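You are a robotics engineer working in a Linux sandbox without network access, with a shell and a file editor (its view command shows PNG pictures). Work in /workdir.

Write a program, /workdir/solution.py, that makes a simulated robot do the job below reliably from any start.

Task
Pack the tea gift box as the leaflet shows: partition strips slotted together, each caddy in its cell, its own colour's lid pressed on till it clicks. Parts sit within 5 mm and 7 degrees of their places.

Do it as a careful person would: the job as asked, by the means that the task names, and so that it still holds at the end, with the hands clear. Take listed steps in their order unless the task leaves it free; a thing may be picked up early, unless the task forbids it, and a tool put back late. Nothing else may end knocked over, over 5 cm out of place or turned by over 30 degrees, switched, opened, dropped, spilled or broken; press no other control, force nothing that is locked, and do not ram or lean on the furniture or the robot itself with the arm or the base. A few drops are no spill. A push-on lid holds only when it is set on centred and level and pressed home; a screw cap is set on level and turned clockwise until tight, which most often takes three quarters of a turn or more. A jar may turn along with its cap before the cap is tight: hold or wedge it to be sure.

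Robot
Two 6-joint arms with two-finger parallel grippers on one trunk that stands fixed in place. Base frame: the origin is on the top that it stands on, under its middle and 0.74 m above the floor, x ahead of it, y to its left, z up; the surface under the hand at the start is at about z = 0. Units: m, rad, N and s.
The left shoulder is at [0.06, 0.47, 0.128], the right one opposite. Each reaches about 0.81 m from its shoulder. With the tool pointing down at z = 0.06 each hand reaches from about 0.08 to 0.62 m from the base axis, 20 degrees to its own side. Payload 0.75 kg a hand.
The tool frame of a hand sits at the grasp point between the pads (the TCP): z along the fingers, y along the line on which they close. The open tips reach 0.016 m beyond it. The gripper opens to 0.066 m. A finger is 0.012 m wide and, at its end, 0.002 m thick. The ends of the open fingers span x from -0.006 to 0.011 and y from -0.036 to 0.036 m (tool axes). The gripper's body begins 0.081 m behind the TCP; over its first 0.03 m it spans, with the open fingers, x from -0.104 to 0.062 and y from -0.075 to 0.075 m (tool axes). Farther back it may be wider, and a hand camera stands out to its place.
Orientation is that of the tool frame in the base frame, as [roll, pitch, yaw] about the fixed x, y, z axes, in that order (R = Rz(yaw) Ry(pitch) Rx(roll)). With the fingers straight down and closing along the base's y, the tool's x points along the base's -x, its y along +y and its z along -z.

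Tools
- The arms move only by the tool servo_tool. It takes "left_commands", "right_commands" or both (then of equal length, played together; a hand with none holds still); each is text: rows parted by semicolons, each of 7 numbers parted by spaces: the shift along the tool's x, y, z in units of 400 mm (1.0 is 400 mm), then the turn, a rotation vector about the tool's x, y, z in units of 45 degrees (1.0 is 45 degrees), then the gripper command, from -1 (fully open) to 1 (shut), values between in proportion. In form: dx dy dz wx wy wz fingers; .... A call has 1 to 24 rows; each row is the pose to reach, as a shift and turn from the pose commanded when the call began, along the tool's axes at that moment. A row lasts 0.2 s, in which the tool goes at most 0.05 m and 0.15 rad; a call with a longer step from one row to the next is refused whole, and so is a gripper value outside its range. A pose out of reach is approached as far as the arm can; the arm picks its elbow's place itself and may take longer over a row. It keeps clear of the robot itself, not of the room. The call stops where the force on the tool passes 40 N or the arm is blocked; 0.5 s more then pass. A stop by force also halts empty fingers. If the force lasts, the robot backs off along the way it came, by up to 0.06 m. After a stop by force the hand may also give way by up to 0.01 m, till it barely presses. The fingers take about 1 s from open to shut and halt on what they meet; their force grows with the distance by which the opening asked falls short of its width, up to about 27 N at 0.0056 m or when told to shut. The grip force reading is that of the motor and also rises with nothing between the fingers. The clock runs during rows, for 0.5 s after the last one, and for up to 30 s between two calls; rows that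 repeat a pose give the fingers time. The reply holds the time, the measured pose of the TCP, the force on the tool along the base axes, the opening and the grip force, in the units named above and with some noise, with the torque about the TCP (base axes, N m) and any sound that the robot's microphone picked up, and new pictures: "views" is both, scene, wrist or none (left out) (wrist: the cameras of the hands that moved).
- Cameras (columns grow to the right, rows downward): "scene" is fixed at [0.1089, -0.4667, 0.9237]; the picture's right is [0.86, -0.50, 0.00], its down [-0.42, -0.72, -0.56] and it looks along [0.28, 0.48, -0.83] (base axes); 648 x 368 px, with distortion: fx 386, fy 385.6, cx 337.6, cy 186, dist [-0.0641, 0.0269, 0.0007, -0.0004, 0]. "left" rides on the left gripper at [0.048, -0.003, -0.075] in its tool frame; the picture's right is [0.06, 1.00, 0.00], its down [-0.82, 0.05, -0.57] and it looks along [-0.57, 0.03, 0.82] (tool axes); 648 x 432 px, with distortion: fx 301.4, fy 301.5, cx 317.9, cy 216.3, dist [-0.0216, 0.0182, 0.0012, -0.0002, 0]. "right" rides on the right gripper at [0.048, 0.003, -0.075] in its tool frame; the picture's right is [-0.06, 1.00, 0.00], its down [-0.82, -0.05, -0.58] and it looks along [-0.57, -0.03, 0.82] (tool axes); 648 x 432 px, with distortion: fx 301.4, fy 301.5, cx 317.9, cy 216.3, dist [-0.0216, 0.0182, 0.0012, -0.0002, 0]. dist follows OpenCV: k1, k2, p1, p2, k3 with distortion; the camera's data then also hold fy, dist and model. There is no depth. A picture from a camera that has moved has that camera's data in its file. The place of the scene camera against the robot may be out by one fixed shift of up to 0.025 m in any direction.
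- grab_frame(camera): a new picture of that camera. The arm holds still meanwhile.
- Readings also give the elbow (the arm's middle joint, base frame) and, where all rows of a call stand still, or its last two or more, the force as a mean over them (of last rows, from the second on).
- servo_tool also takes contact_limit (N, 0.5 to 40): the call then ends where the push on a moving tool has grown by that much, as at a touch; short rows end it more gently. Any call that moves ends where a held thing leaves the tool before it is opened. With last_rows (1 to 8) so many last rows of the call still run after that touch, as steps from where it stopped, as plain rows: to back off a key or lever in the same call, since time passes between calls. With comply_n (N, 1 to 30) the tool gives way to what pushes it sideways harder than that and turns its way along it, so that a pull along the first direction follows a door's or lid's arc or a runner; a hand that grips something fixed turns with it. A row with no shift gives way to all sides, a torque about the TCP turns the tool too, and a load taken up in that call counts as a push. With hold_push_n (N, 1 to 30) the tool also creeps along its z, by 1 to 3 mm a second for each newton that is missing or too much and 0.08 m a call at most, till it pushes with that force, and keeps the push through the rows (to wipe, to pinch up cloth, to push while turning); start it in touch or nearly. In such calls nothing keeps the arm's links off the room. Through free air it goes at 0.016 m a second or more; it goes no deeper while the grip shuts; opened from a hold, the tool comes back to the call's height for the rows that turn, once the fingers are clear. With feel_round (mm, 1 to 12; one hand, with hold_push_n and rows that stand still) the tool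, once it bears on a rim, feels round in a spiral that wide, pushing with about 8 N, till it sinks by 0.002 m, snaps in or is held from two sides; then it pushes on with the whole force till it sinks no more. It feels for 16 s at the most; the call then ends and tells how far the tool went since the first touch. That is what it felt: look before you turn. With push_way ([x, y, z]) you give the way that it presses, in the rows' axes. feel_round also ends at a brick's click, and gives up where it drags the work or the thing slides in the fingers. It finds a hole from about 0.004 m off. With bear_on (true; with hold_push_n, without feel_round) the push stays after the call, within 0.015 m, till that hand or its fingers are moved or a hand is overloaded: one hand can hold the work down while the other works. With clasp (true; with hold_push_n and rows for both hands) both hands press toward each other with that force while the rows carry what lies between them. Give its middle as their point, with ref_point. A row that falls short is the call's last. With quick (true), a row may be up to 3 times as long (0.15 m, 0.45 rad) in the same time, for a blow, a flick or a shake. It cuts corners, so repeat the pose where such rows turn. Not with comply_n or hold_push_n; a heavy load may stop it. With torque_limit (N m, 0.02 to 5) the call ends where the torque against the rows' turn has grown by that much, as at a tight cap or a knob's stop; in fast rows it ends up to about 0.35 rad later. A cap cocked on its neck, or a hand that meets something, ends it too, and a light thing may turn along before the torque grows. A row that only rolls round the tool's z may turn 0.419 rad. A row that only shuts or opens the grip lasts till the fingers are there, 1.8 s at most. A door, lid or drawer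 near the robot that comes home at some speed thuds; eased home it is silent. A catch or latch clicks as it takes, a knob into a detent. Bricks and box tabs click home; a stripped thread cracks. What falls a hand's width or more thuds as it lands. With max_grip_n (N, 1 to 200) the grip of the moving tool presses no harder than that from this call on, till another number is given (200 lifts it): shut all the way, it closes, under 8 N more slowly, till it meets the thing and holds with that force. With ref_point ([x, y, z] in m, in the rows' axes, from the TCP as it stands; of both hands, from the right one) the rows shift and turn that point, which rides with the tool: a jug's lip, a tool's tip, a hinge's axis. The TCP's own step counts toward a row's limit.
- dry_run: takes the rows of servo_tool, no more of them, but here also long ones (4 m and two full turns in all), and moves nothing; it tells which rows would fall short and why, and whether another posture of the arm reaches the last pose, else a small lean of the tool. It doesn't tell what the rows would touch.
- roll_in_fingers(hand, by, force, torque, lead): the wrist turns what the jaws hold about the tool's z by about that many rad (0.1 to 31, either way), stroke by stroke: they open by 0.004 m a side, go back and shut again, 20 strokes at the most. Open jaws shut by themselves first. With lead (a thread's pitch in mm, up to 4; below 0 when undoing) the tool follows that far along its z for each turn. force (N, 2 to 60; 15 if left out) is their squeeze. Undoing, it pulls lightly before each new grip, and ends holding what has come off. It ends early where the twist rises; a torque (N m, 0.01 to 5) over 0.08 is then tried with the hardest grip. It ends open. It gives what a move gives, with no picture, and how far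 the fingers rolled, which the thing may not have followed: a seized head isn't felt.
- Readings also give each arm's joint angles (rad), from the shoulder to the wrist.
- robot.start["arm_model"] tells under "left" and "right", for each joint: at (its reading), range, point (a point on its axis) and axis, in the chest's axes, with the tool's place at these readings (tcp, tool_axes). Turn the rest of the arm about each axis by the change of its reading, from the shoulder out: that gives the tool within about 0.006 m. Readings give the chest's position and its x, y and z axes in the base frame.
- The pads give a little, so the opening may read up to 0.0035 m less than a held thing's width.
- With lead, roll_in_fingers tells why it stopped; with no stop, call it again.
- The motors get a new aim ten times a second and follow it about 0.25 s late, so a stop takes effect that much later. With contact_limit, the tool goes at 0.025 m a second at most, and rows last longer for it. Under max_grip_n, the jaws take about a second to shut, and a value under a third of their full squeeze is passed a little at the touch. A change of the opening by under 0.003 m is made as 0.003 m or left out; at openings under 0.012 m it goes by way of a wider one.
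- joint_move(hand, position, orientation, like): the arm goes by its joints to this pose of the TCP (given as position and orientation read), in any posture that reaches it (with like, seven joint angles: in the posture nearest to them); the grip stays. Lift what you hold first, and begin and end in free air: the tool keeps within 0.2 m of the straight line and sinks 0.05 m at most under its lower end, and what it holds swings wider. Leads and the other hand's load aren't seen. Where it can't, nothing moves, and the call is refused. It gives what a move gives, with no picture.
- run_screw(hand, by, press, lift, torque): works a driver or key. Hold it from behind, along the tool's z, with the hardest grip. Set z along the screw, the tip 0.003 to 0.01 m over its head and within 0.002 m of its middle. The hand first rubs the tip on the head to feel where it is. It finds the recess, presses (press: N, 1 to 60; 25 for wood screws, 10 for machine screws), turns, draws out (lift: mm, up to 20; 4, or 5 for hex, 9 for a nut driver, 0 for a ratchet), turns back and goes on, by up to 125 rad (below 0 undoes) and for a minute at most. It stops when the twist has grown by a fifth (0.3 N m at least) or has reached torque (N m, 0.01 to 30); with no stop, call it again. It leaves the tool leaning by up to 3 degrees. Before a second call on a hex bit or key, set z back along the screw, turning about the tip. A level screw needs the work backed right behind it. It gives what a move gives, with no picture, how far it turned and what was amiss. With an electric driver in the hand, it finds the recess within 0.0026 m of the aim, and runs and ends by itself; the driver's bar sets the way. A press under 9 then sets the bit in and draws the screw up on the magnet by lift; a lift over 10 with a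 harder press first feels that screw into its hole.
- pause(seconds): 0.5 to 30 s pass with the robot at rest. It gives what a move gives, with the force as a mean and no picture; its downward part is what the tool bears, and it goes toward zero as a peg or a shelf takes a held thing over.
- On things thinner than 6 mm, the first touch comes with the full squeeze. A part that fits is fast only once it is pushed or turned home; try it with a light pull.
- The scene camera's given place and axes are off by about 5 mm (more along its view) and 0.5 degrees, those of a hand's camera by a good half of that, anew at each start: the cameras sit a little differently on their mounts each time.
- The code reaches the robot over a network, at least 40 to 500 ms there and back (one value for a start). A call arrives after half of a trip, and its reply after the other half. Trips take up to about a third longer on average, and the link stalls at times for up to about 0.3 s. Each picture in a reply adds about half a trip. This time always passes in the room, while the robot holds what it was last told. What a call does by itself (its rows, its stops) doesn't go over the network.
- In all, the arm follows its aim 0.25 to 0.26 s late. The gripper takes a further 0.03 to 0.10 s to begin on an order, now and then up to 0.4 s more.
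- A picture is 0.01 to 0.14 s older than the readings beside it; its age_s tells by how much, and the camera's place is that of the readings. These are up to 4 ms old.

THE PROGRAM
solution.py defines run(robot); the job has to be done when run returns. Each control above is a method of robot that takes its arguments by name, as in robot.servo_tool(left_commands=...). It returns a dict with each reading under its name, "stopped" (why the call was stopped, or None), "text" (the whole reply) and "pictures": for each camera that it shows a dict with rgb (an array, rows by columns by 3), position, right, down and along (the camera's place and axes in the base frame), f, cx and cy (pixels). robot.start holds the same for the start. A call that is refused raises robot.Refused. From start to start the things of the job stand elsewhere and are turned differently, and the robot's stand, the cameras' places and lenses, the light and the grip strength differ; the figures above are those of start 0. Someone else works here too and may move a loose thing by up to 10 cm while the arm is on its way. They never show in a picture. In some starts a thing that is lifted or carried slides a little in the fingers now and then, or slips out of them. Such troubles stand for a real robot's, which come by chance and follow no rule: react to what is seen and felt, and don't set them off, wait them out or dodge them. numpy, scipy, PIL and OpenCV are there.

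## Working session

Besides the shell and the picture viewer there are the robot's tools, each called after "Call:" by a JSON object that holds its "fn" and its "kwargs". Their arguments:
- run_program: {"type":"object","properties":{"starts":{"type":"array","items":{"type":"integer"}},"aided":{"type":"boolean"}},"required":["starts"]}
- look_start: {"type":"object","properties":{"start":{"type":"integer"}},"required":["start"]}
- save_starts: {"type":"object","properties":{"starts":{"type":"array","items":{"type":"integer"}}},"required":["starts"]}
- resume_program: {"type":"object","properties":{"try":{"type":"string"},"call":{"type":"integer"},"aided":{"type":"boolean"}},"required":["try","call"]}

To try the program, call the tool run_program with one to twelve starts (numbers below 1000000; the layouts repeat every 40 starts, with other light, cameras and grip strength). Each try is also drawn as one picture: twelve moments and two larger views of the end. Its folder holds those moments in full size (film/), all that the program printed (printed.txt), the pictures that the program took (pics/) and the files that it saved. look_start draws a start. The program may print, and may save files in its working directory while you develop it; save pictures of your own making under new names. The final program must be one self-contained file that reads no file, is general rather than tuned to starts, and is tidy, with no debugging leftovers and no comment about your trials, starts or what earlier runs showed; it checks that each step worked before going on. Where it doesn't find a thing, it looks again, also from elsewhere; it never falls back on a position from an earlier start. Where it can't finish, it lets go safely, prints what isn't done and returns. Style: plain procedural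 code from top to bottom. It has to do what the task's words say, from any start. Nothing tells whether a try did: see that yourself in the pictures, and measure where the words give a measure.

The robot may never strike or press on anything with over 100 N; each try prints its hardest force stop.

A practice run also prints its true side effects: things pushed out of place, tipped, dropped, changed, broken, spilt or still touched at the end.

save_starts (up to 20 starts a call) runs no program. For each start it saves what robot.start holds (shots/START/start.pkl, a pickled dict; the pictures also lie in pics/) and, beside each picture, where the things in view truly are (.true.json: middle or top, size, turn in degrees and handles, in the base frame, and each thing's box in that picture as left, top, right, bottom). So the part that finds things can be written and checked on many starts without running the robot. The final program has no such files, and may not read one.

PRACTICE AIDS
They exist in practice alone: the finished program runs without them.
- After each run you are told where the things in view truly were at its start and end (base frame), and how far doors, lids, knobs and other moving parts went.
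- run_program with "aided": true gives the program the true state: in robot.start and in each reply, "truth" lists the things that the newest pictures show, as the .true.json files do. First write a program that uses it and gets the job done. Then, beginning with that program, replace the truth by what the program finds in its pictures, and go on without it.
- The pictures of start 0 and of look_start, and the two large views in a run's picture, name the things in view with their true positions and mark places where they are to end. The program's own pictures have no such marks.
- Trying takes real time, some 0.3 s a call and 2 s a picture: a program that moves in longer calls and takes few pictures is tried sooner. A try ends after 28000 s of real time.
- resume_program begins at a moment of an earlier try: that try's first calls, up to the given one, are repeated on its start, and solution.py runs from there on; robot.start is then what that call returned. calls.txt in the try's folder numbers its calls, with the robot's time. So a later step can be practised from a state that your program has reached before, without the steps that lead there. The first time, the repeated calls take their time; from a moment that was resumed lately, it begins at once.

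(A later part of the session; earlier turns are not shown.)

Call:
{"fn": "run_program", "kwargs": {"starts": [3029,3030,3031,3032,3033,3034,3035,3036,3037,3038,3039,3040]}}

```text
start 3029: the program ran to its end; ended at 1156 s after 713 calls; force stops 0; side effects: none; picture: runs/033_start3029/film.png
truly, at the start (base frame, m): long partition strip middle [0.497, -0.05, 0.031], turned -90.0 degrees; short partition strip middle [0.234, -0.05, 0.031], turned -90.0 degrees; short partition strip middle [0.272, -0.05, 0.031], turned -90.0 degrees; short partition strip middle [0.31, -0.05, 0.031], turned -90.0 degrees; tea caddy middle [0.441, 0.23, 0.043], turned -167.0 degrees; tea caddy middle [0.226, 0.089, 0.043], turned -139.0 degrees; tea caddy middle [0.437, 0.31, 0.043], turned 3.0 degrees; tea caddy middle [0.492, 0.113, 0.043], turned 167.0 degrees; tea caddy middle [0.525, 0.249, 0.043], turned 46.0 degrees; tea caddy middle [0.372, 0.12, 0.043], turned -78.0 degrees; tea caddy middle [0.176, 0.214, 0.035], turned 45.0 degrees; tea caddy middle [0.288, 0.374, 0.035], turned -141.0 degrees; red caddy lid middle [0.372, -0.22, 0.016], turned -90.0 degrees; orange caddy lid middle [0.225, -0.35, 0.016], turned -155.0 degrees; yellow caddy lid middle [0.213, -0.252, 0.015], turned 44.0 degrees; green caddy lid middle [0.4, -0.304, 0.016], turned -12.0 degrees
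truly, at the end (base frame, m): long partition strip middle [0.402, -0.051, 0.035], turned -90.0 degrees; short partition strip middle [0.401, -0.104, 0.035], turned -179.0 degrees; short partition strip middle [0.401, 0.004, 0.035], turned 1.0 degrees; short partition strip middle [0.402, -0.051, 0.035], turned -180.0 degrees; tea caddy middle [0.427, 0.032, 0.047], turned -166.0 degrees; tea caddy middle [0.429, -0.022, 0.047], turned 179.0 degrees; tea caddy middle [0.427, -0.076, 0.047], turned -63.0 degrees; tea caddy middle [0.429, -0.13, 0.047], turned -133.0 degrees; tea caddy middle [0.375, 0.031, 0.047], turned 92.0 degrees; tea caddy middle [0.375, -0.022, 0.047], turned -123.0 degrees; tea caddy middle [0.375, -0.078, 0.047], turned 1.0 degrees; tea caddy middle [0.376, -0.13, 0.047], turned 145.0 degrees; red caddy lid middle [0.427, 0.032, 0.078], turned -42.0 degrees; orange caddy lid middle [0.429, -0.022, 0.078], turned -140.0 degrees; yellow caddy lid middle [0.427, -0.076, 0.078], turned -17.0 degrees; green caddy lid middle [0.429, -0.13, 0.079], turned 48.0 degrees
The box is packed.

start 3030: the program ran to its end; ended at 1402 s after 776 calls; force stops 0; side effects: none; picture: runs/033_start3030/film.png
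truly, at the start (base frame, m): long partition strip middle [0.497, -0.05, 0.031], turned -90.0 degrees; short partition strip middle [0.234, -0.05, 0.031], turned -90.0 degrees; short partition strip middle [0.272, -0.05, 0.031], turned -90.0 degrees; short partition strip middle [0.31, -0.05, 0.031], turned -90.0 degrees; tea caddy middle [0.372, 0.196, 0.043], turned -102.0 degrees; tea caddy middle [0.3, 0.085, 0.043], turned -58.0 degrees; tea caddy middle [0.385, 0.315, 0.043], turned 149.0 degrees; tea caddy middle [0.452, 0.12, 0.043], turned -102.0 degrees; tea caddy middle [0.476, 0.301, 0.043], turned 135.0 degrees; tea caddy middle [0.372, 0.12, 0.043], turned -78.0 degrees; tea caddy middle [0.239, 0.356, 0.035], turned -156.0 degrees; tea caddy middle [0.265, 0.215, 0.043], turned -130.0 degrees; red caddy lid middle [0.388, -0.221, 0.016], turned 29.0 degrees; orange caddy lid middle [0.301, -0.168, 0.016], turned -99.0 degrees; yellow caddy lid middle [0.199, -0.365, 0.013], turned -15.0 degrees; green caddy lid middle [0.452, -0.296, 0.016], turned -90.0 degrees
truly, at the end (base frame, m): long partition strip middle [0.401, -0.051, 0.035], turned -90.0 degrees; short partition strip middle [0.4, -0.106, 0.035], turned -179.0 degrees; short partition strip middle [0.401, 0.002, 0.035], turned 0.0 degrees; short partition strip middle [0.4, -0.052, 0.035], turned -180.0 degrees; tea caddy middle [0.428, 0.032, 0.047], turned -101.0 degrees; tea caddy middle [0.429, -0.024, 0.047], turned -73.0 degrees; tea caddy middle [0.426, -0.078, 0.047], turned 101.0 degrees; tea caddy middle [0.426, -0.131, 0.047], turned -125.0 degrees; tea caddy middle [0.372, 0.028, 0.047], turned 165.0 degrees; tea caddy middle [0.372, -0.024, 0.047], turned -107.0 degrees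; tea caddy middle [0.372, -0.078, 0.047], turned 129.0 degrees; tea caddy middle [0.373, -0.133, 0.047], turned -179.0 degrees; red caddy lid middle [0.428, 0.031, 0.079], turned 88.0 degrees; orange caddy lid middle [0.429, -0.024, 0.078], turned -114.0 degrees; yellow caddy lid middle [0.426, -0.078, 0.078], turned -134.0 degrees; green caddy lid middle [0.425, -0.131, 0.079], turned 15.0 degrees
yellow caddy: it slipped out of the fingers
green caddy: it slipped out of the fingers
The box is packed.

start 3031: the program ran to its end; ended at 1159 s after 672 calls; force stops 0; side effects: none; picture: runs/033_start3031/film.png
truly, at the start (base frame, m): long partition strip middle [0.497, -0.05, 0.031], turned -90.0 degrees; short partition strip middle [0.234, -0.05, 0.031], turned -90.0 degrees; short partition strip middle [0.272, -0.05, 0.031], turned -90.0 degrees; short partition strip middle [0.31, -0.05, 0.031], turned -90.0 degrees; tea caddy middle [0.521, 0.215, 0.043], turned 34.0 degrees; tea caddy middle [0.225, 0.111, 0.043], turned 101.0 degrees; tea caddy middle [0.417, 0.28, 0.043], turned 170.0 degrees; tea caddy middle [0.452, 0.12, 0.043], turned -102.0 degrees; tea caddy middle [0.452, 0.196, 0.043], turned -90.0 degrees; tea caddy middle [0.372, 0.12, 0.043], turned -78.0 degrees; tea caddy middle [0.289, 0.311, 0.043], turned -11.0 degrees; tea caddy middle [0.177, 0.281, 0.023], turned 94.0 degrees; red caddy lid middle [0.372, -0.22, 0.016], turned -90.0 degrees; orange caddy lid middle [0.082, -0.133, 0.008], turned 109.0 degrees; yellow caddy lid middle [0.262, -0.29, 0.016], turned -159.0 degrees; green caddy lid middle [0.405, -0.416, 0.016], turned 121.0 degrees
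truly, at the end (base frame, m): long partition strip middle [0.406, -0.049, 0.035], turned -90.0 degrees; short partition strip middle [0.406, -0.103, 0.035], turned 179.0 degrees; short partition strip middle [0.406, 0.004, 0.035], turned 0.0 degrees; short partition strip middle [0.406, -0.049, 0.035], turned 180.0 degrees; tea caddy middle [0.433, 0.032, 0.047], turned 3.0 degrees; tea caddy middle [0.433, -0.024, 0.047], turned 117.0 degrees; tea caddy middle [0.434, -0.077, 0.047], turned 140.0 degrees; tea caddy middle [0.435, -0.131, 0.047], turned -102.0 degrees; tea caddy middle [0.381, 0.033, 0.047], turned -30.0 degrees; tea caddy middle [0.378, -0.024, 0.047], turned -123.0 degrees; tea caddy middle [0.381, -0.075, 0.047], turned -55.0 degrees; tea caddy middle [0.378, -0.132, 0.047], turned -8.0 degrees; red caddy lid middle [0.433, 0.032, 0.079], turned -90.0 degrees; orange caddy lid middle [0.433, -0.024, 0.078], turned 94.0 degrees; yellow caddy lid middle [0.435, -0.077, 0.079], turned -142.0 degrees; green caddy lid middle [0.435, -0.131, 0.078], turned -149.0 degrees
The box is packed.

start 3032: the program ran to its end; ended at 1818 s after 778 calls; force stops 0; side effects: none; picture: runs/033_start3032/film.png
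truly, at the start (base frame, m): long partition strip middle [0.497, -0.05, 0.031], turned -90.0 degrees; short partition strip middle [0.234, -0.05, 0.031], turned -90.0 degrees; short partition strip middle [0.272, -0.05, 0.031], turned -90.0 degrees; short partition strip middle [0.31, -0.05, 0.031], turned -90.0 degrees; tea caddy middle [0.458, 0.295, 0.043], turned 103.0 degrees; tea caddy middle [0.277, 0.085, 0.043], turned 160.0 degrees; tea caddy middle [0.375, 0.321, 0.043], turned 122.0 degrees; tea caddy middle [0.478, 0.126, 0.043], turned -14.0 degrees; tea caddy middle [0.486, 0.208, 0.043], turned -56.0 degrees; tea caddy middle [0.372, 0.12, 0.043], turned -78.0 degrees; tea caddy middle [0.228, 0.208, 0.043], turned 56.0 degrees; tea caddy middle [0.173, 0.298, 0.023], turned 92.0 degrees; red caddy lid middle [0.372, -0.22, 0.016], turned -90.0 degrees; orange caddy lid middle [0.248, -0.295, 0.016], turned 49.0 degrees; yellow caddy lid middle [0.224, -0.386, 0.016], turned 14.0 degrees; green caddy lid middle [0.507, -0.348, 0.016], turned -126.0 degrees
truly, at the end (base frame, m): long partition strip middle [0.401, -0.05, 0.035], turned -90.0 degrees; short partition strip middle [0.401, -0.104, 0.035], turned -180.0 degrees; short partition strip middle [0.401, 0.003, 0.035], turned 0.0 degrees; short partition strip middle [0.401, -0.051, 0.035], turned -180.0 degrees; tea caddy middle [0.428, 0.029, 0.047], turned 73.0 degrees; tea caddy middle [0.428, -0.024, 0.047], turned 145.0 degrees; tea caddy middle [0.43, -0.078, 0.047], turned 62.0 degrees; tea caddy middle [0.43, -0.13, 0.047], turned -104.0 degrees; tea caddy middle [0.696, 0.27, 0.023], turned 1.0 degrees; tea caddy middle [0.373, -0.024, 0.047], turned -78.0 degrees; tea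 caddy middle [0.374, -0.076, 0.047], turned 26.0 degrees; tea caddy middle [0.374, -0.132, 0.047], turned -99.0 degrees; red caddy lid middle [0.428, 0.029, 0.078], turned -91.0 degrees; orange caddy lid middle [0.428, -0.024, 0.079], turned 50.0 degrees; yellow caddy lid middle [0.43, -0.078, 0.078], turned 74.0 degrees; green caddy lid middle [0.43, -0.13, 0.078], turned -126.0 degrees
white caddy: it slipped out of the fingers
white caddy: the white caddy was not found
white caddy: the white caddy was not found
white caddy: the white caddy was not found
white caddy: the white caddy was not found
white caddy: the white caddy was not found
black lid: it is not where it was
Not done: white caddy, white lid

start 3033: the program ran to its end; ended at 1091 s after 650 calls; force stops 0; side effects: none; picture: runs/033_start3033/film.png
truly, at the start (base frame, m): long partition strip middle [0.497, -0.05, 0.031], turned -90.0 degrees; short partition strip middle [0.234, -0.05, 0.031], turned -90.0 degrees; short partition strip middle [0.272, -0.05, 0.031], turned -90.0 degrees; short partition strip middle [0.31, -0.05, 0.031], turned -90.0 degrees; tea caddy middle [0.372, 0.196, 0.043], turned -102.0 degrees; tea caddy middle [0.178, 0.157, 0.035], turned -60.0 degrees; tea caddy middle [0.376, 0.294, 0.043], turned -137.0 degrees; tea caddy middle [0.477, 0.104, 0.043], turned 162.0 degrees; tea caddy middle [0.472, 0.275, 0.043], turned 154.0 degrees; tea caddy middle [0.372, 0.12, 0.043], turned -78.0 degrees; tea caddy middle [0.114, 0.241, 0.035], turned -96.0 degrees; tea caddy middle [0.29, 0.321, 0.043], turned -130.0 degrees; red caddy lid middle [0.377, -0.211, 0.016], turned -112.0 degrees; orange caddy lid middle [0.208, -0.387, 0.014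], turned -23.0 degrees; yellow caddy lid middle [0.221, -0.296, 0.016], turned 26.0 degrees; green caddy lid middle [0.346, -0.293, 0.016], turned 24.0 degrees
truly, at the end (base frame, m): long partition strip middle [0.401, -0.05, 0.035], turned -89.0 degrees; short partition strip middle [0.402, -0.103, 0.035], turned -180.0 degrees; short partition strip middle [0.4, 0.003, 0.035], turned 0.0 degrees; short partition strip middle [0.401, -0.05, 0.035], turned -180.0 degrees; tea caddy middle [0.428, 0.029, 0.047], turned -102.0 degrees; tea caddy middle [0.429, -0.023, 0.047], turned -30.0 degrees; tea caddy middle [0.428, -0.078, 0.047], turned 133.0 degrees; tea caddy middle [0.429, -0.131, 0.047], turned -137.0 degrees; tea caddy middle [0.374, 0.031, 0.047], turned 169.0 degrees; tea caddy middle [0.373, -0.024, 0.047], turned -63.0 degrees; tea caddy middle [0.373, -0.077, 0.047], turned -110.0 degrees; tea caddy middle [0.376, -0.132, 0.047], turned 171.0 degrees; red caddy lid middle [0.428, 0.029, 0.078], turned -111.0 degrees; orange caddy lid middle [0.429, -0.023, 0.079], turned -156.0 degrees; yellow caddy lid middle [0.428, -0.078, 0.078], turned 42.0 degrees; green caddy lid middle [0.429, -0.131, 0.078], turned -51.0 degrees
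yellow caddy: it is not where it was
The box is packed.

start 3034: the program ran to its end; ended at 1215 s after 730 calls; force stops 0; side effects: none; picture: runs/033_start3034/film.png
truly, at the start (base frame, m): long partition strip middle [0.497, -0.05, 0.031], turned -90.0 degrees; short partition strip middle [0.234, -0.05, 0.031], turned -90.0 degrees; short partition strip middle [0.272, -0.05, 0.031], turned -90.0 degrees; short partition strip middle [0.31, -0.05, 0.031], turned -90.0 degrees; tea caddy middle [0.45, 0.283, 0.043], turned 69.0 degrees; tea caddy middle [0.164, 0.106, 0.023], turned -93.0 degrees; tea caddy middle [0.474, 0.205, 0.043], turned -133.0 degrees; tea caddy middle [0.49, 0.116, 0.043], turned -85.0 degrees; tea caddy middle [0.346, 0.381, 0.023], turned 1.0 degrees; tea caddy middle [0.372, 0.12, 0.043], turned -78.0 degrees; tea caddy middle [0.254, 0.308, 0.043], turned -59.0 degrees; tea caddy middle [0.167, 0.206, 0.023], turned 83.0 degrees; red caddy lid middle [0.372, -0.22, 0.016], turned -90.0 degrees; orange caddy lid middle [0.198, -0.345, 0.012], turned -1.0 degrees; yellow caddy lid middle [0.211, -0.238, 0.015], turned 21.0 degrees; green caddy lid middle [0.474, -0.318, 0.016], turned -5.0 degrees
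truly, at the end (base frame, m): long partition strip middle [0.398, -0.051, 0.035], turned -90.0 degrees; short partition strip middle [0.398, -0.104, 0.035], turned -180.0 degrees; short partition strip middle [0.398, 0.003, 0.035], turned -1.0 degrees; short partition strip middle [0.398, -0.051, 0.035], turned 180.0 degrees; tea caddy middle [0.426, 0.029, 0.047], turned 38.0 degrees; tea caddy middle [0.424, -0.025, 0.047], turned 82.0 degrees; tea caddy middle [0.424, -0.078, 0.047], turned -133.0 degrees; tea caddy middle [0.424, -0.129, 0.047], turned -25.0 degrees; tea caddy middle [0.374, 0.03, 0.047], turned -172.0 degrees; tea caddy middle [0.371, -0.025, 0.047], turned -138.0 degrees; tea caddy middle [0.37, -0.077, 0.047], turned -134.0 degrees; tea caddy middle [0.37, -0.13, 0.047], turned -24.0 degrees; red caddy lid middle [0.426, 0.029, 0.078], turned -30.0 degrees; orange caddy lid middle [0.424, -0.025, 0.078], turned -153.0 degrees; yellow caddy lid middle [0.424, -0.078, 0.078], turned -41.0 degrees; green caddy lid middle [0.424, -0.129, 0.078], turned 86.0 degrees
green lid: it is not where it was
The box is packed.

start 3035: the program ran to its end; ended at 1271 s after 693 calls; force stops 0; side effects: none; picture: runs/033_start3035/film.png
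truly, at the start (base frame, m): long partition strip middle [0.497, -0.05, 0.031], turned -90.0 degrees; short partition strip middle [0.234, -0.05, 0.031], turned -90.0 degrees; short partition strip middle [0.272, -0.05, 0.031], turned -90.0 degrees; short partition strip middle [0.31, -0.05, 0.031], turned -90.0 degrees; tea caddy middle [0.372, 0.196, 0.043], turned -102.0 degrees; tea caddy middle [0.226, 0.091, 0.043], turned -150.0 degrees; tea caddy middle [0.423, 0.322, 0.043], turned -76.0 degrees; tea caddy middle [0.479, 0.127, 0.043], turned 53.0 degrees; tea caddy middle [0.526, 0.253, 0.043], turned -171.0 degrees; tea caddy middle [0.372, 0.12, 0.043], turned -78.0 degrees; tea caddy middle [0.171, 0.195, 0.023], turned 89.0 degrees; tea caddy middle [0.224, 0.279, 0.043], turned -134.0 degrees; red caddy lid middle [0.339, -0.217, 0.016], turned -61.0 degrees; orange caddy lid middle [0.262, -0.433, 0.016], turned -19.0 degrees; yellow caddy lid middle [0.245, -0.334, 0.016], turned -92.0 degrees; green caddy lid middle [0.464, -0.409, 0.016], turned -5.0 degrees
truly, at the end (base frame, m): long partition strip middle [0.4, -0.052, 0.035], turned -90.0 degrees; short partition strip middle [0.401, -0.105, 0.035], turned 180.0 degrees; short partition strip middle [0.4, 0.003, 0.035], turned 0.0 degrees; short partition strip middle [0.4, -0.051, 0.035], turned -177.0 degrees; tea caddy middle [0.427, 0.029, 0.047], turned -102.0 degrees; tea caddy middle [0.426, -0.024, 0.047], turned 164.0 degrees; tea caddy middle [0.427, -0.079, 0.047], turned -136.0 degrees; tea caddy middle [0.425, -0.131, 0.047], turned 100.0 degrees; tea caddy middle [0.372, 0.029, 0.047], turned 175.0 degrees; tea caddy middle [0.371, -0.027, 0.047], turned -138.0 degrees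; tea caddy middle [0.372, -0.078, 0.047], turned -98.0 degrees; tea caddy middle [0.372, -0.132, 0.047], turned -178.0 degrees; red caddy lid middle [0.427, 0.03, 0.079], turned -76.0 degrees; orange caddy lid middle [0.426, -0.024, 0.078], turned 146.0 degrees; yellow caddy lid middle [0.427, -0.079, 0.078], turned -108.0 degrees; green caddy lid middle [0.425, -0.131, 0.078], turned 87.0 degrees
green caddy: it is not where it was
green caddy: it is not where it was
The box is packed.

start 3036: the program ran to its end; ended at 1199 s after 671 calls; force stops 0; side effects: none; picture: runs/033_start3036/film.png
truly, at the start (base frame, m): long partition strip middle [0.497, -0.05, 0.031], turned -90.0 degrees; short partition strip middle [0.234, -0.05, 0.031], turned -90.0 degrees; short partition strip middle [0.272, -0.05, 0.031], turned -90.0 degrees; short partition strip middle [0.31, -0.05, 0.031], turned -90.0 degrees; tea caddy middle [0.325, 0.351, 0.039], turned -11.0 degrees; tea caddy middle [0.248, 0.139, 0.043], turned 60.0 degrees; tea caddy middle [0.418, 0.195, 0.043], turned -128.0 degrees; tea caddy middle [0.452, 0.12, 0.043], turned -102.0 degrees; tea caddy middle [0.339, 0.193, 0.043], turned -173.0 degrees; tea caddy middle [0.358, 0.11, 0.043], turned -102.0 degrees; tea caddy middle [0.235, 0.325, 0.043], turned -165.0 degrees; tea caddy middle [0.249, 0.24, 0.043], turned 85.0 degrees; red caddy lid middle [0.374, -0.205, 0.016], turned -166.0 degrees; orange caddy lid middle [0.218, -0.226, 0.016], turned 42.0 degrees; yellow caddy lid middle [0.282, -0.436, 0.015], turned 12.0 degrees; green caddy lid middle [0.53, -0.312, 0.015], turned -105.0 degrees
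truly, at the end (base frame, m): long partition strip middle [0.4, -0.051, 0.035], turned -90.0 degrees; short partition strip middle [0.4, -0.105, 0.035], turned -180.0 degrees; short partition strip middle [0.4, 0.003, 0.035], turned -1.0 degrees; short partition strip middle [0.4, -0.052, 0.035], turned 180.0 degrees; tea caddy middle [0.428, 0.028, 0.047], turned 34.0 degrees; tea caddy middle [0.427, -0.025, 0.047], turned 75.0 degrees; tea caddy middle [0.428, -0.079, 0.047], turned -159.0 degrees; tea caddy middle [0.425, -0.133, 0.047], turned -57.0 degrees; tea caddy middle [0.372, 0.029, 0.047], turned -158.0 degrees; tea caddy middle [0.373, -0.026, 0.047], turned -116.0 degrees; tea caddy middle [0.375, -0.079, 0.047], turned 135.0 degrees; tea caddy middle [0.373, -0.131, 0.047], turned 25.0 degrees; red caddy lid middle [0.428, 0.028, 0.078], turned -151.0 degrees; orange caddy lid middle [0.427, -0.025, 0.078], turned 42.0 degrees; yellow caddy lid middle [0.428, -0.079, 0.079], turned 133.0 degrees; green caddy lid middle [0.425, -0.133, 0.078], turned -91.0 degrees
red caddy: something has been moved
The box is packed.

start 3037: the program ran to its end; ended at 1502 s after 738 calls; force stops 0; side effects: none; picture: runs/033_start3037/film.png
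truly, at the start (base frame, m): long partition strip middle [0.497, -0.05, 0.031], turned -90.0 degrees; short partition strip middle [0.234, -0.05, 0.031], turned -90.0 degrees; short partition strip middle [0.272, -0.05, 0.031], turned -90.0 degrees; short partition strip middle [0.31, -0.05, 0.031], turned -90.0 degrees; tea caddy middle [0.394, 0.188, 0.043], turned 93.0 degrees; tea caddy middle [0.222, 0.102, 0.043], turned -46.0 degrees; tea caddy middle [0.458, 0.271, 0.043], turned -119.0 degrees; tea caddy middle [0.452, 0.12, 0.043], turned -102.0 degrees; tea caddy middle [0.576, 0.221, 0.023], turned -91.0 degrees; tea caddy middle [0.372, 0.12, 0.043], turned -78.0 degrees; tea caddy middle [0.277, 0.374, 0.023], turned -6.0 degrees; tea caddy middle [0.139, 0.198, 0.035], turned 84.0 degrees; red caddy lid middle [0.372, -0.22, 0.016], turned -90.0 degrees; orange caddy lid middle [0.099, -0.226, 0.008], turned 156.0 degrees; yellow caddy lid middle [0.206, -0.371, 0.013], turned -101.0 degrees; green caddy lid middle [0.496, -0.288, 0.016], turned 22.0 degrees
truly, at the end (base frame, m): long partition strip middle [0.401, -0.05, 0.035], turned -89.0 degrees; short partition strip middle [0.402, -0.104, 0.035], turned 180.0 degrees; short partition strip middle [0.4, 0.003, 0.035], turned 2.0 degrees; short partition strip middle [0.401, -0.05, 0.035], turned -179.0 degrees; tea caddy middle [0.427, 0.031, 0.047], turned 93.0 degrees; tea caddy middle [0.428, -0.024, 0.047], turned -76.0 degrees; tea caddy middle [0.428, -0.078, 0.047], turned -148.0 degrees; tea caddy middle [0.43, -0.129, 0.047], turned -116.0 degrees; tea caddy middle [0.373, 0.028, 0.047], turned -141.0 degrees; tea caddy middle [0.374, -0.024, 0.047], turned -107.0 degrees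; tea caddy middle [0.375, -0.077, 0.047], turned -171.0 degrees; tea caddy middle [0.377, -0.132, 0.047], turned 71.0 degrees; red caddy lid middle [0.427, 0.031, 0.078], turned -44.0 degrees; orange caddy lid middle [0.428, -0.024, 0.079], turned 112.0 degrees; yellow caddy lid middle [0.428, -0.078, 0.078], turned 110.0 degrees; green caddy lid middle [0.43, -0.129, 0.078], turned 22.0 degrees
The box is packed.

start 3038: the program ran to its end; ended at 1286 s after 720 calls; force stops 0; side effects: none; picture: runs/033_start3038/film.png
truly, at the start (base frame, m): long partition strip middle [0.497, -0.05, 0.031], turned -90.0 degrees; short partition strip middle [0.234, -0.05, 0.031], turned -90.0 degrees; short partition strip middle [0.272, -0.05, 0.031], turned -90.0 degrees; short partition strip middle [0.31, -0.05, 0.031], turned -90.0 degrees; tea caddy middle [0.45, 0.283, 0.043], turned 72.0 degrees; tea caddy middle [0.228, 0.091, 0.043], turned -17.0 degrees; tea caddy middle [0.376, 0.373, 0.023], turned 177.0 degrees; tea caddy middle [0.452, 0.12, 0.043], turned -102.0 degrees; tea caddy middle [0.52, 0.21, 0.043], turned -119.0 degrees; tea caddy middle [0.363, 0.151, 0.043], turned 93.0 degrees; tea caddy middle [0.22, 0.215, 0.043], turned 16.0 degrees; tea caddy middle [0.289, 0.281, 0.043], turned 172.0 degrees; red caddy lid middle [0.372, -0.22, 0.016], turned -90.0 degrees; orange caddy lid middle [0.199, -0.363, 0.013], turned -59.0 degrees; yellow caddy lid middle [0.286, -0.33, 0.016], turned 28.0 degrees; green caddy lid middle [0.524, -0.338, 0.016], turned -82.0 degrees
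truly, at the end (base frame, m): long partition strip middle [0.402, -0.052, 0.035], turned -90.0 degrees; short partition strip middle [0.401, -0.105, 0.035], turned -180.0 degrees; short partition strip middle [0.401, 0.003, 0.035], turned 0.0 degrees; short partition strip middle [0.401, -0.052, 0.035], turned 177.0 degrees; tea caddy middle [0.428, 0.029, 0.047], turned 57.0 degrees; tea caddy middle [0.429, -0.022, 0.047], turned -60.0 degrees; tea caddy middle [0.427, -0.079, 0.047], turned -177.0 degrees; tea caddy middle [0.428, -0.131, 0.047], turned -116.0 degrees; tea caddy middle [0.375, 0.031, 0.047], turned -119.0 degrees; tea caddy middle [0.377, -0.025, 0.047], turned 47.0 degrees; tea caddy middle [0.373, -0.076, 0.047], turned -14.0 degrees; tea caddy middle [0.375, -0.132, 0.047], turned 126.0 degrees; red caddy lid middle [0.428, 0.029, 0.078], turned -60.0 degrees; orange caddy lid middle [0.429, -0.022, 0.078], turned 137.0 degrees; yellow caddy lid middle [0.427, -0.079, 0.078], turned 29.0 degrees; green caddy lid middle [0.428, -0.131, 0.078], turned -52.0 degrees
orange lid: it does not sit right
The box is packed.

start 3039: the program ran to its end; ended at 1041 s after 652 calls; force stops 0; side effects: none; picture: runs/033_start3039/film.png
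truly, at the start (base frame, m): long partition strip middle [0.497, -0.05, 0.031], turned -90.0 degrees; short partition strip middle [0.234, -0.05, 0.031], turned -90.0 degrees; short partition strip middle [0.272, -0.05, 0.031], turned -90.0 degrees; short partition strip middle [0.31, -0.05, 0.031], turned -90.0 degrees; tea caddy middle [0.372, 0.196, 0.043], turned -102.0 degrees; tea caddy middle [0.231, 0.096, 0.043], turned -7.0 degrees; tea caddy middle [0.388, 0.313, 0.043], turned -5.0 degrees; tea caddy middle [0.452, 0.12, 0.043], turned -102.0 degrees; tea caddy middle [0.475, 0.209, 0.043], turned 21.0 degrees; tea caddy middle [0.372, 0.12, 0.043], turned -78.0 degrees; tea caddy middle [0.232, 0.302, 0.043], turned -3.0 degrees; tea caddy middle [0.19, 0.191, 0.035], turned -10.0 degrees; red caddy lid middle [0.379, -0.208, 0.016], turned 14.0 degrees; orange caddy lid middle [0.265, -0.419, 0.016], turned 23.0 degrees; yellow caddy lid middle [0.131, -0.149, 0.008], turned -3.0 degrees; green caddy lid middle [0.442, -0.401, 0.016], turned 3.0 degrees
truly, at the end (base frame, m): long partition strip middle [0.397, -0.051, 0.035], turned -89.0 degrees; short partition strip middle [0.398, -0.105, 0.035], turned -180.0 degrees; short partition strip middle [0.397, 0.003, 0.035], turned 0.0 degrees; short partition strip middle [0.398, -0.05, 0.035], turned -179.0 degrees; tea caddy middle [0.422, 0.029, 0.047], turned -87.0 degrees; tea caddy middle [0.424, -0.023, 0.047], turned -36.0 degrees; tea caddy middle [0.425, -0.079, 0.047], turned -4.0 degrees; tea caddy middle [0.424, -0.13, 0.047], turned -146.0 degrees; tea caddy middle [0.369, 0.03, 0.047], turned 51.0 degrees; tea caddy middle [0.37, -0.025, 0.047], turned -63.0 degrees; tea caddy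 middle [0.37, -0.077, 0.047], turned -63.0 degrees; tea caddy middle [0.371, -0.131, 0.047], turned -39.0 degrees; red caddy lid middle [0.422, 0.03, 0.079], turned 14.0 degrees; orange caddy lid middle [0.424, -0.023, 0.078], turned 38.0 degrees; yellow caddy lid middle [0.425, -0.079, 0.078], turned 27.0 degrees; green caddy lid middle [0.424, -0.13, 0.078], turned 138.0 degrees
The box is packed.

start 3040: the program ran to its end; ended at 1063 s after 647 calls; force stops 0; side effects: none; picture: runs/033_start3040/film.png
truly, at the start (base frame, m): long partition strip middle [0.497, -0.05, 0.031], turned -90.0 degrees; short partition strip middle [0.234, -0.05, 0.031], turned -90.0 degrees; short partition strip middle [0.272, -0.05, 0.031], turned -90.0 degrees; short partition strip middle [0.31, -0.05, 0.031], turned -90.0 degrees; tea caddy middle [0.546, 0.212, 0.039], turned 67.0 degrees; tea caddy middle [0.25, 0.132, 0.043], turned 33.0 degrees; tea caddy middle [0.396, 0.265, 0.043], turned -111.0 degrees; tea caddy middle [0.474, 0.118, 0.043], turned -110.0 degrees; tea caddy middle [0.479, 0.288, 0.043], turned 65.0 degrees; tea caddy middle [0.372, 0.12, 0.043], turned -78.0 degrees; tea caddy middle [0.245, 0.289, 0.043], turned 71.0 degrees; tea caddy middle [0.166, 0.366, 0.035], turned 159.0 degrees; red caddy lid middle [0.372, -0.22, 0.016], turned -90.0 degrees; orange caddy lid middle [0.257, -0.301, 0.016], turned 14.0 degrees; green caddy lid middle [0.462, -0.387, 0.016], turned -55.0 degrees; white caddy lid middle [0.16, -0.168, 0.008], turned 2.0 degrees
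truly, at the end (base frame, m): long partition strip middle [0.4, -0.05, 0.035], turned -90.0 degrees; short partition strip middle [0.4, -0.103, 0.035], turned -180.0 degrees; short partition strip middle [0.4, 0.004, 0.035], turned 0.0 degrees; short partition strip middle [0.4, -0.05, 0.035], turned -179.0 degrees; tea caddy middle [0.427, 0.031, 0.047], turned 21.0 degrees; tea caddy middle [0.428, -0.023, 0.047], turned 18.0 degrees; tea caddy middle [0.428, -0.078, 0.047], turned -156.0 degrees; tea caddy middle [0.429, -0.131, 0.047], turned -140.0 degrees; tea caddy middle [0.375, 0.032, 0.047], turned 95.0 degrees; tea caddy middle [0.374, -0.024, 0.047], turned -108.0 degrees; tea caddy middle [0.373, -0.076, 0.047], turned 26.0 degrees; tea caddy middle [0.372, -0.132, 0.047], turned 129.0 degrees; red caddy lid middle [0.427, 0.031, 0.078], turned -45.0 degrees; orange caddy lid middle [0.428, -0.023, 0.078], turned -1.0 degrees; yellow caddy lid middle [0.428, -0.078, 0.078], turned 38.0 degrees; green caddy lid middle [0.429, -0.131, 0.079], turned -11.0 degrees
The box is packed.
```

View /workdir/runs/033_start3032/film.png

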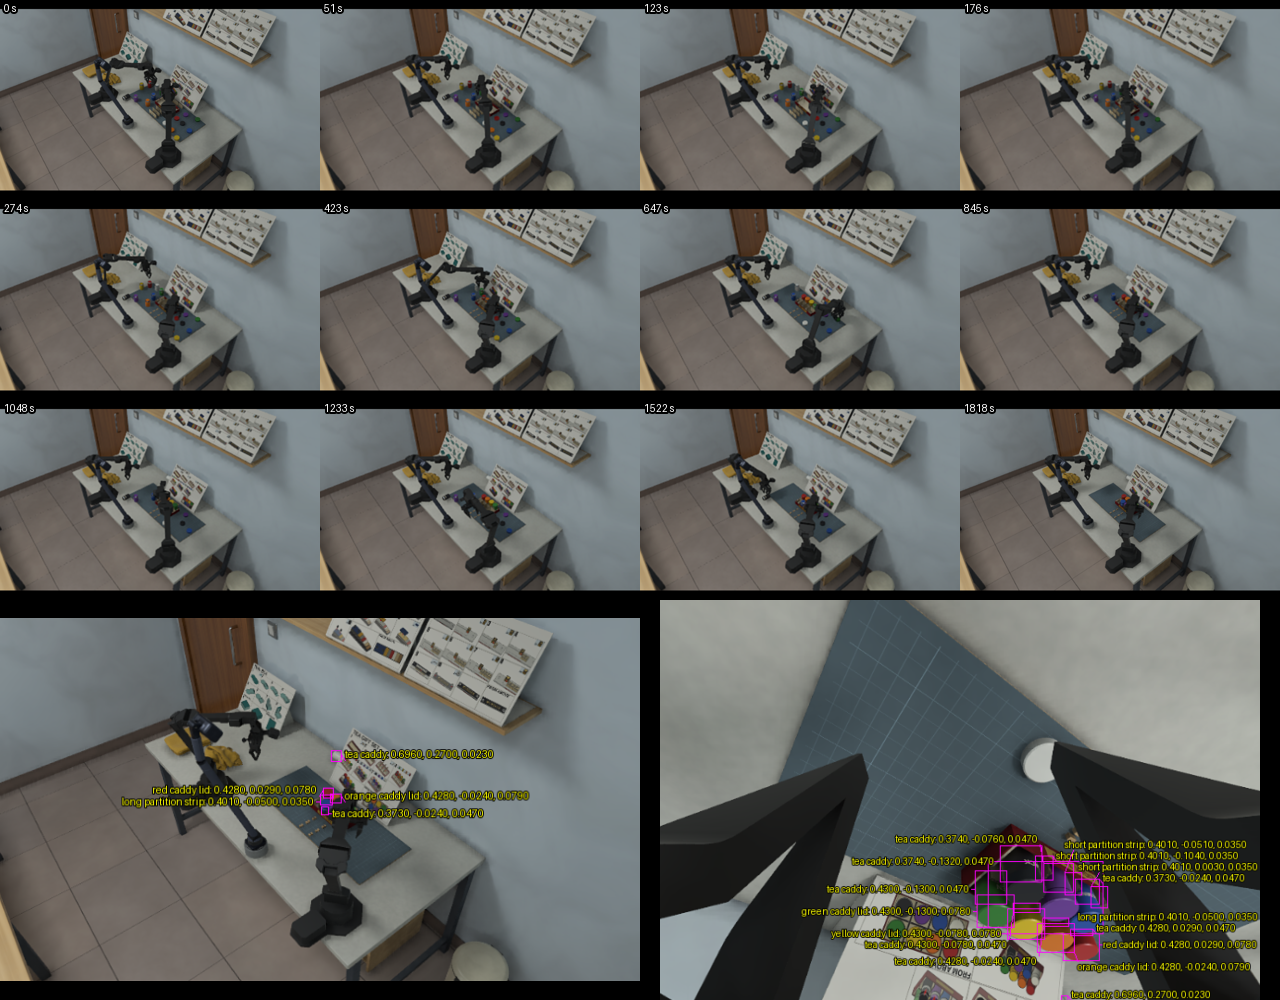

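```bash
cd /workdir; ls runs/033_start3032 runs/033_start3032/film; ls runs/033_start3032/pics | wc -l; cat runs/033_start3032/printed.txt; wc -l dev/s/*.py; grep -n "^def " solution.py
```

```text
runs/033_start3032:
calls.txt
film
film.png
pics
printed.txt
solution.py

runs/033_start3032/film:
00_0s.png
01_51s.png
02_123s.png
03_176s.png
04_274s.png
05_423s.png
06_647s.png
07_845s.png
08_1048s.png
09_1233s.png
10_1522s.png
11_1818s.png
528
white caddy: it slipped out of the fingers
white caddy: the white caddy was not found
white caddy: the white caddy was not found
white caddy: the white caddy was not found
white caddy: the white caddy was not found
white caddy: the white caddy was not found
black lid: it is not where it was
Not done: white caddy, white lid
   90 dev/s/10_head.py
  126 dev/s/20_geom.py
  159 dev/s/30_edges.py
  194 dev/s/40_calib.py
  159 dev/s/50_move.py
  368 dev/s/60_things.py
  198 dev/s/70_plan.py
  409 dev/s/80_work.py
   57 dev/s/90_main.py
 1760 total
93:def unit(v):
97:def wrapped(angle):
101:def about(axis, angle):
112:def frame(place=np.zeros(3), turn=np.eye(3)):
118:def apply(pose, points):
122:def shifted(pose, by):
126:def raised(pose, by):
130:def nudged(pose, step):
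135:def gap(goal, pose):
142:def apart(pose, other):
147:def pointing(place, heading, lean=0.0, roll=0.0):
152:def forward(q):
160:def inverse(pose, least_bend=0.0):
173:def joint_errors(errors, q):
187:def hand_error(errors):
192:def true_pose(errors, q):
197:def joints_for(arm, pose):
205:def body_room(q):
210:def in_reach(arm, poses):
220:def project(view, points):
226:def sample(image, pixels):
233:def lookup(image, pixels):
239:def edge_points(points, tangent, inside, contrast):
243:def line(start, end, inside, contrast, spacing=0.004):
250:def edges_in(pose, outline):
256:def block_outline(low, high, eye, contrast, spacing=0.004):
272:def distance_to(solids, points):
285:def hidden(solids, eye, points):
303:def find_edges(view, outline, reach, thin=False):
334:def align(views, edges_of, pose, prior, reaches, solids=(), lines_of=None):
371:def loosely(shift, turn):
378:def make_view(arm, reply):
393:def read_pose(arm, reply):
399:def finger_outline(width):
409:def find_mount(arm, views):
428:def place_view(arm, view):
442:def seen_from(pose, edges_of, eye):
447:def mat_outline(eye):
451:def box_outline(eye):
467:def grid_lines(eye):
476:def box_walls(box):
485:def holder_blocks():
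492:def find_box(view):
511:def centre_on(arm, box):
518:def pose_slopes(errors, q):
524:def register(arm, view, box, solids):
553:def learn_errors(arm):
571:def make_arm(robot, name):
587:def tool_pose(arm):
592:def opening(arm):
596:def push(arm):
601:def droop(q):
607:def friction(q):
612:def take(arm, reply):
618:def reset_command(arm):
627:def play(arm, aims, leads, picture=False):
646:def check_load(arm):
653:def between(arm, start, goal, step):
666:def move(arm, *goals, step=0.03, picture=False):
680:def rise(arm, height, step=0.01):
684:def descend(arm, goal, entry):
714:def spread_fingers(arm, width):
719:def set_fingers(arm, width):
727:def is_strip(thing):
731:def arc(radius, height, angles, contrast):
738:def graze_angles(radius, eye):
744:def rim_outline(radius, height, rounding, eye, contrast, count, near=None):
756:def side_outline(radius, low, high, eye, contrast, count):
765:def round_outline(thing, eye, count):
792:def outline_of(thing, eye):
799:def solid_of(thing):
803:def balance(arm, views):
815:def likeness(rgb, colour):
829:def edge_maps(view):
840:def edge_at(view, pixels, facing):
847:def in_view(view, points):
854:def paint_match(thing, poses, views, solids):
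870:def edge_match(thing, poses, views):
885:def promise(kind, spots, colours, views):
905:def off_mat(places):
913:def in_box(places):
917:def ground(places):
922:def with_axis(places, heading, tilt):
927:def resting_poses(kind, spots):
941:def find_cut_face(thing, pose, view):
953:def mottle_along(thing, poses, view):
963:def find_droop(thing, grip, view):
974:def measure_strip(thing, pose, views, solids):
982:def near_to(pose, views):
986:def levelled(thing, pose):
994:def refine(thing, pose, views, solids, reaches=(6, 4, 3, 2)):
1004:def neck_match(pose, views, solids):
1022:def refine_either_way(thing, pose, views, solids, reaches=(6, 4, 3, 2)):
1039:def candidates(thing, spots, views, solids):
1052:def locate(things, views, solids):
1071:def read_leaflet(views):
1094:def stand_pose(arm, stand):
1101:def known_solids(world, *without):
1107:def part(world, kind, colour):
1111:def loose_parts(world):
1115:def hiders(world, thing):
1120:def hand_points(width):
1131:def part_points(thing):
1139:def clearance(poses, points, obstacles):
1150:def grasps_of(thing):
1158:def headroom(thing, pose):
1163:def viewpoint(tool, lift):
1168:def grasp_costs(arm, thing, pose, obstacles, needed):
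1186:def stages_for(world, thing):
1202:def plan_move(world, thing, goal, needed=2 * MM):
1239:def plan_clearing(world, thing):
1256:def routes_between(arm, start, goal):
1271:def plan_route(world, arm, start, goal, load=None, grip=None):
1292:def newest_view(arm):
1298:def lose(thing):
1303:def fit_box(world, view, load, slack, reaches):
1309:def move_box(world, pose):
1317:def look(world, arm):
1338:def find_grip(arm, view):
1358:def calibrate(world, arm):
1383:def survey(world):
1405:def review(world, things, views):
1416:def search_for(world, thing):
1447:def go(world, arm, goal, picture=False):
1461:def travel(world, arm, goal, picture=False):
1470:def aimed(arm, pose):
1475:def sight(world, arm, thing):
1496:def covers(world, thing):
1504:def centred(thing, grip):
1511:def pick(world, arm, thing, grasp, wary):
1537:def seat_of(world, thing):
1545:def set_down(world, arm, goal):
1555:def insert(world, arm, goal):
1578:def press(world, arm, lid):
1604:def let_go(arm, pose):
1613:def clear_hands(world):
1626:def finished(world, thing):
1631:def carry(world, plan, wary):
1652:def bring(world, thing):
1684:def make_world(robot):
1694:def steps_of(world):
1708:def can_begin(thing, earlier):
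1713:def withdraw(world):
1726:def run(robot):
```

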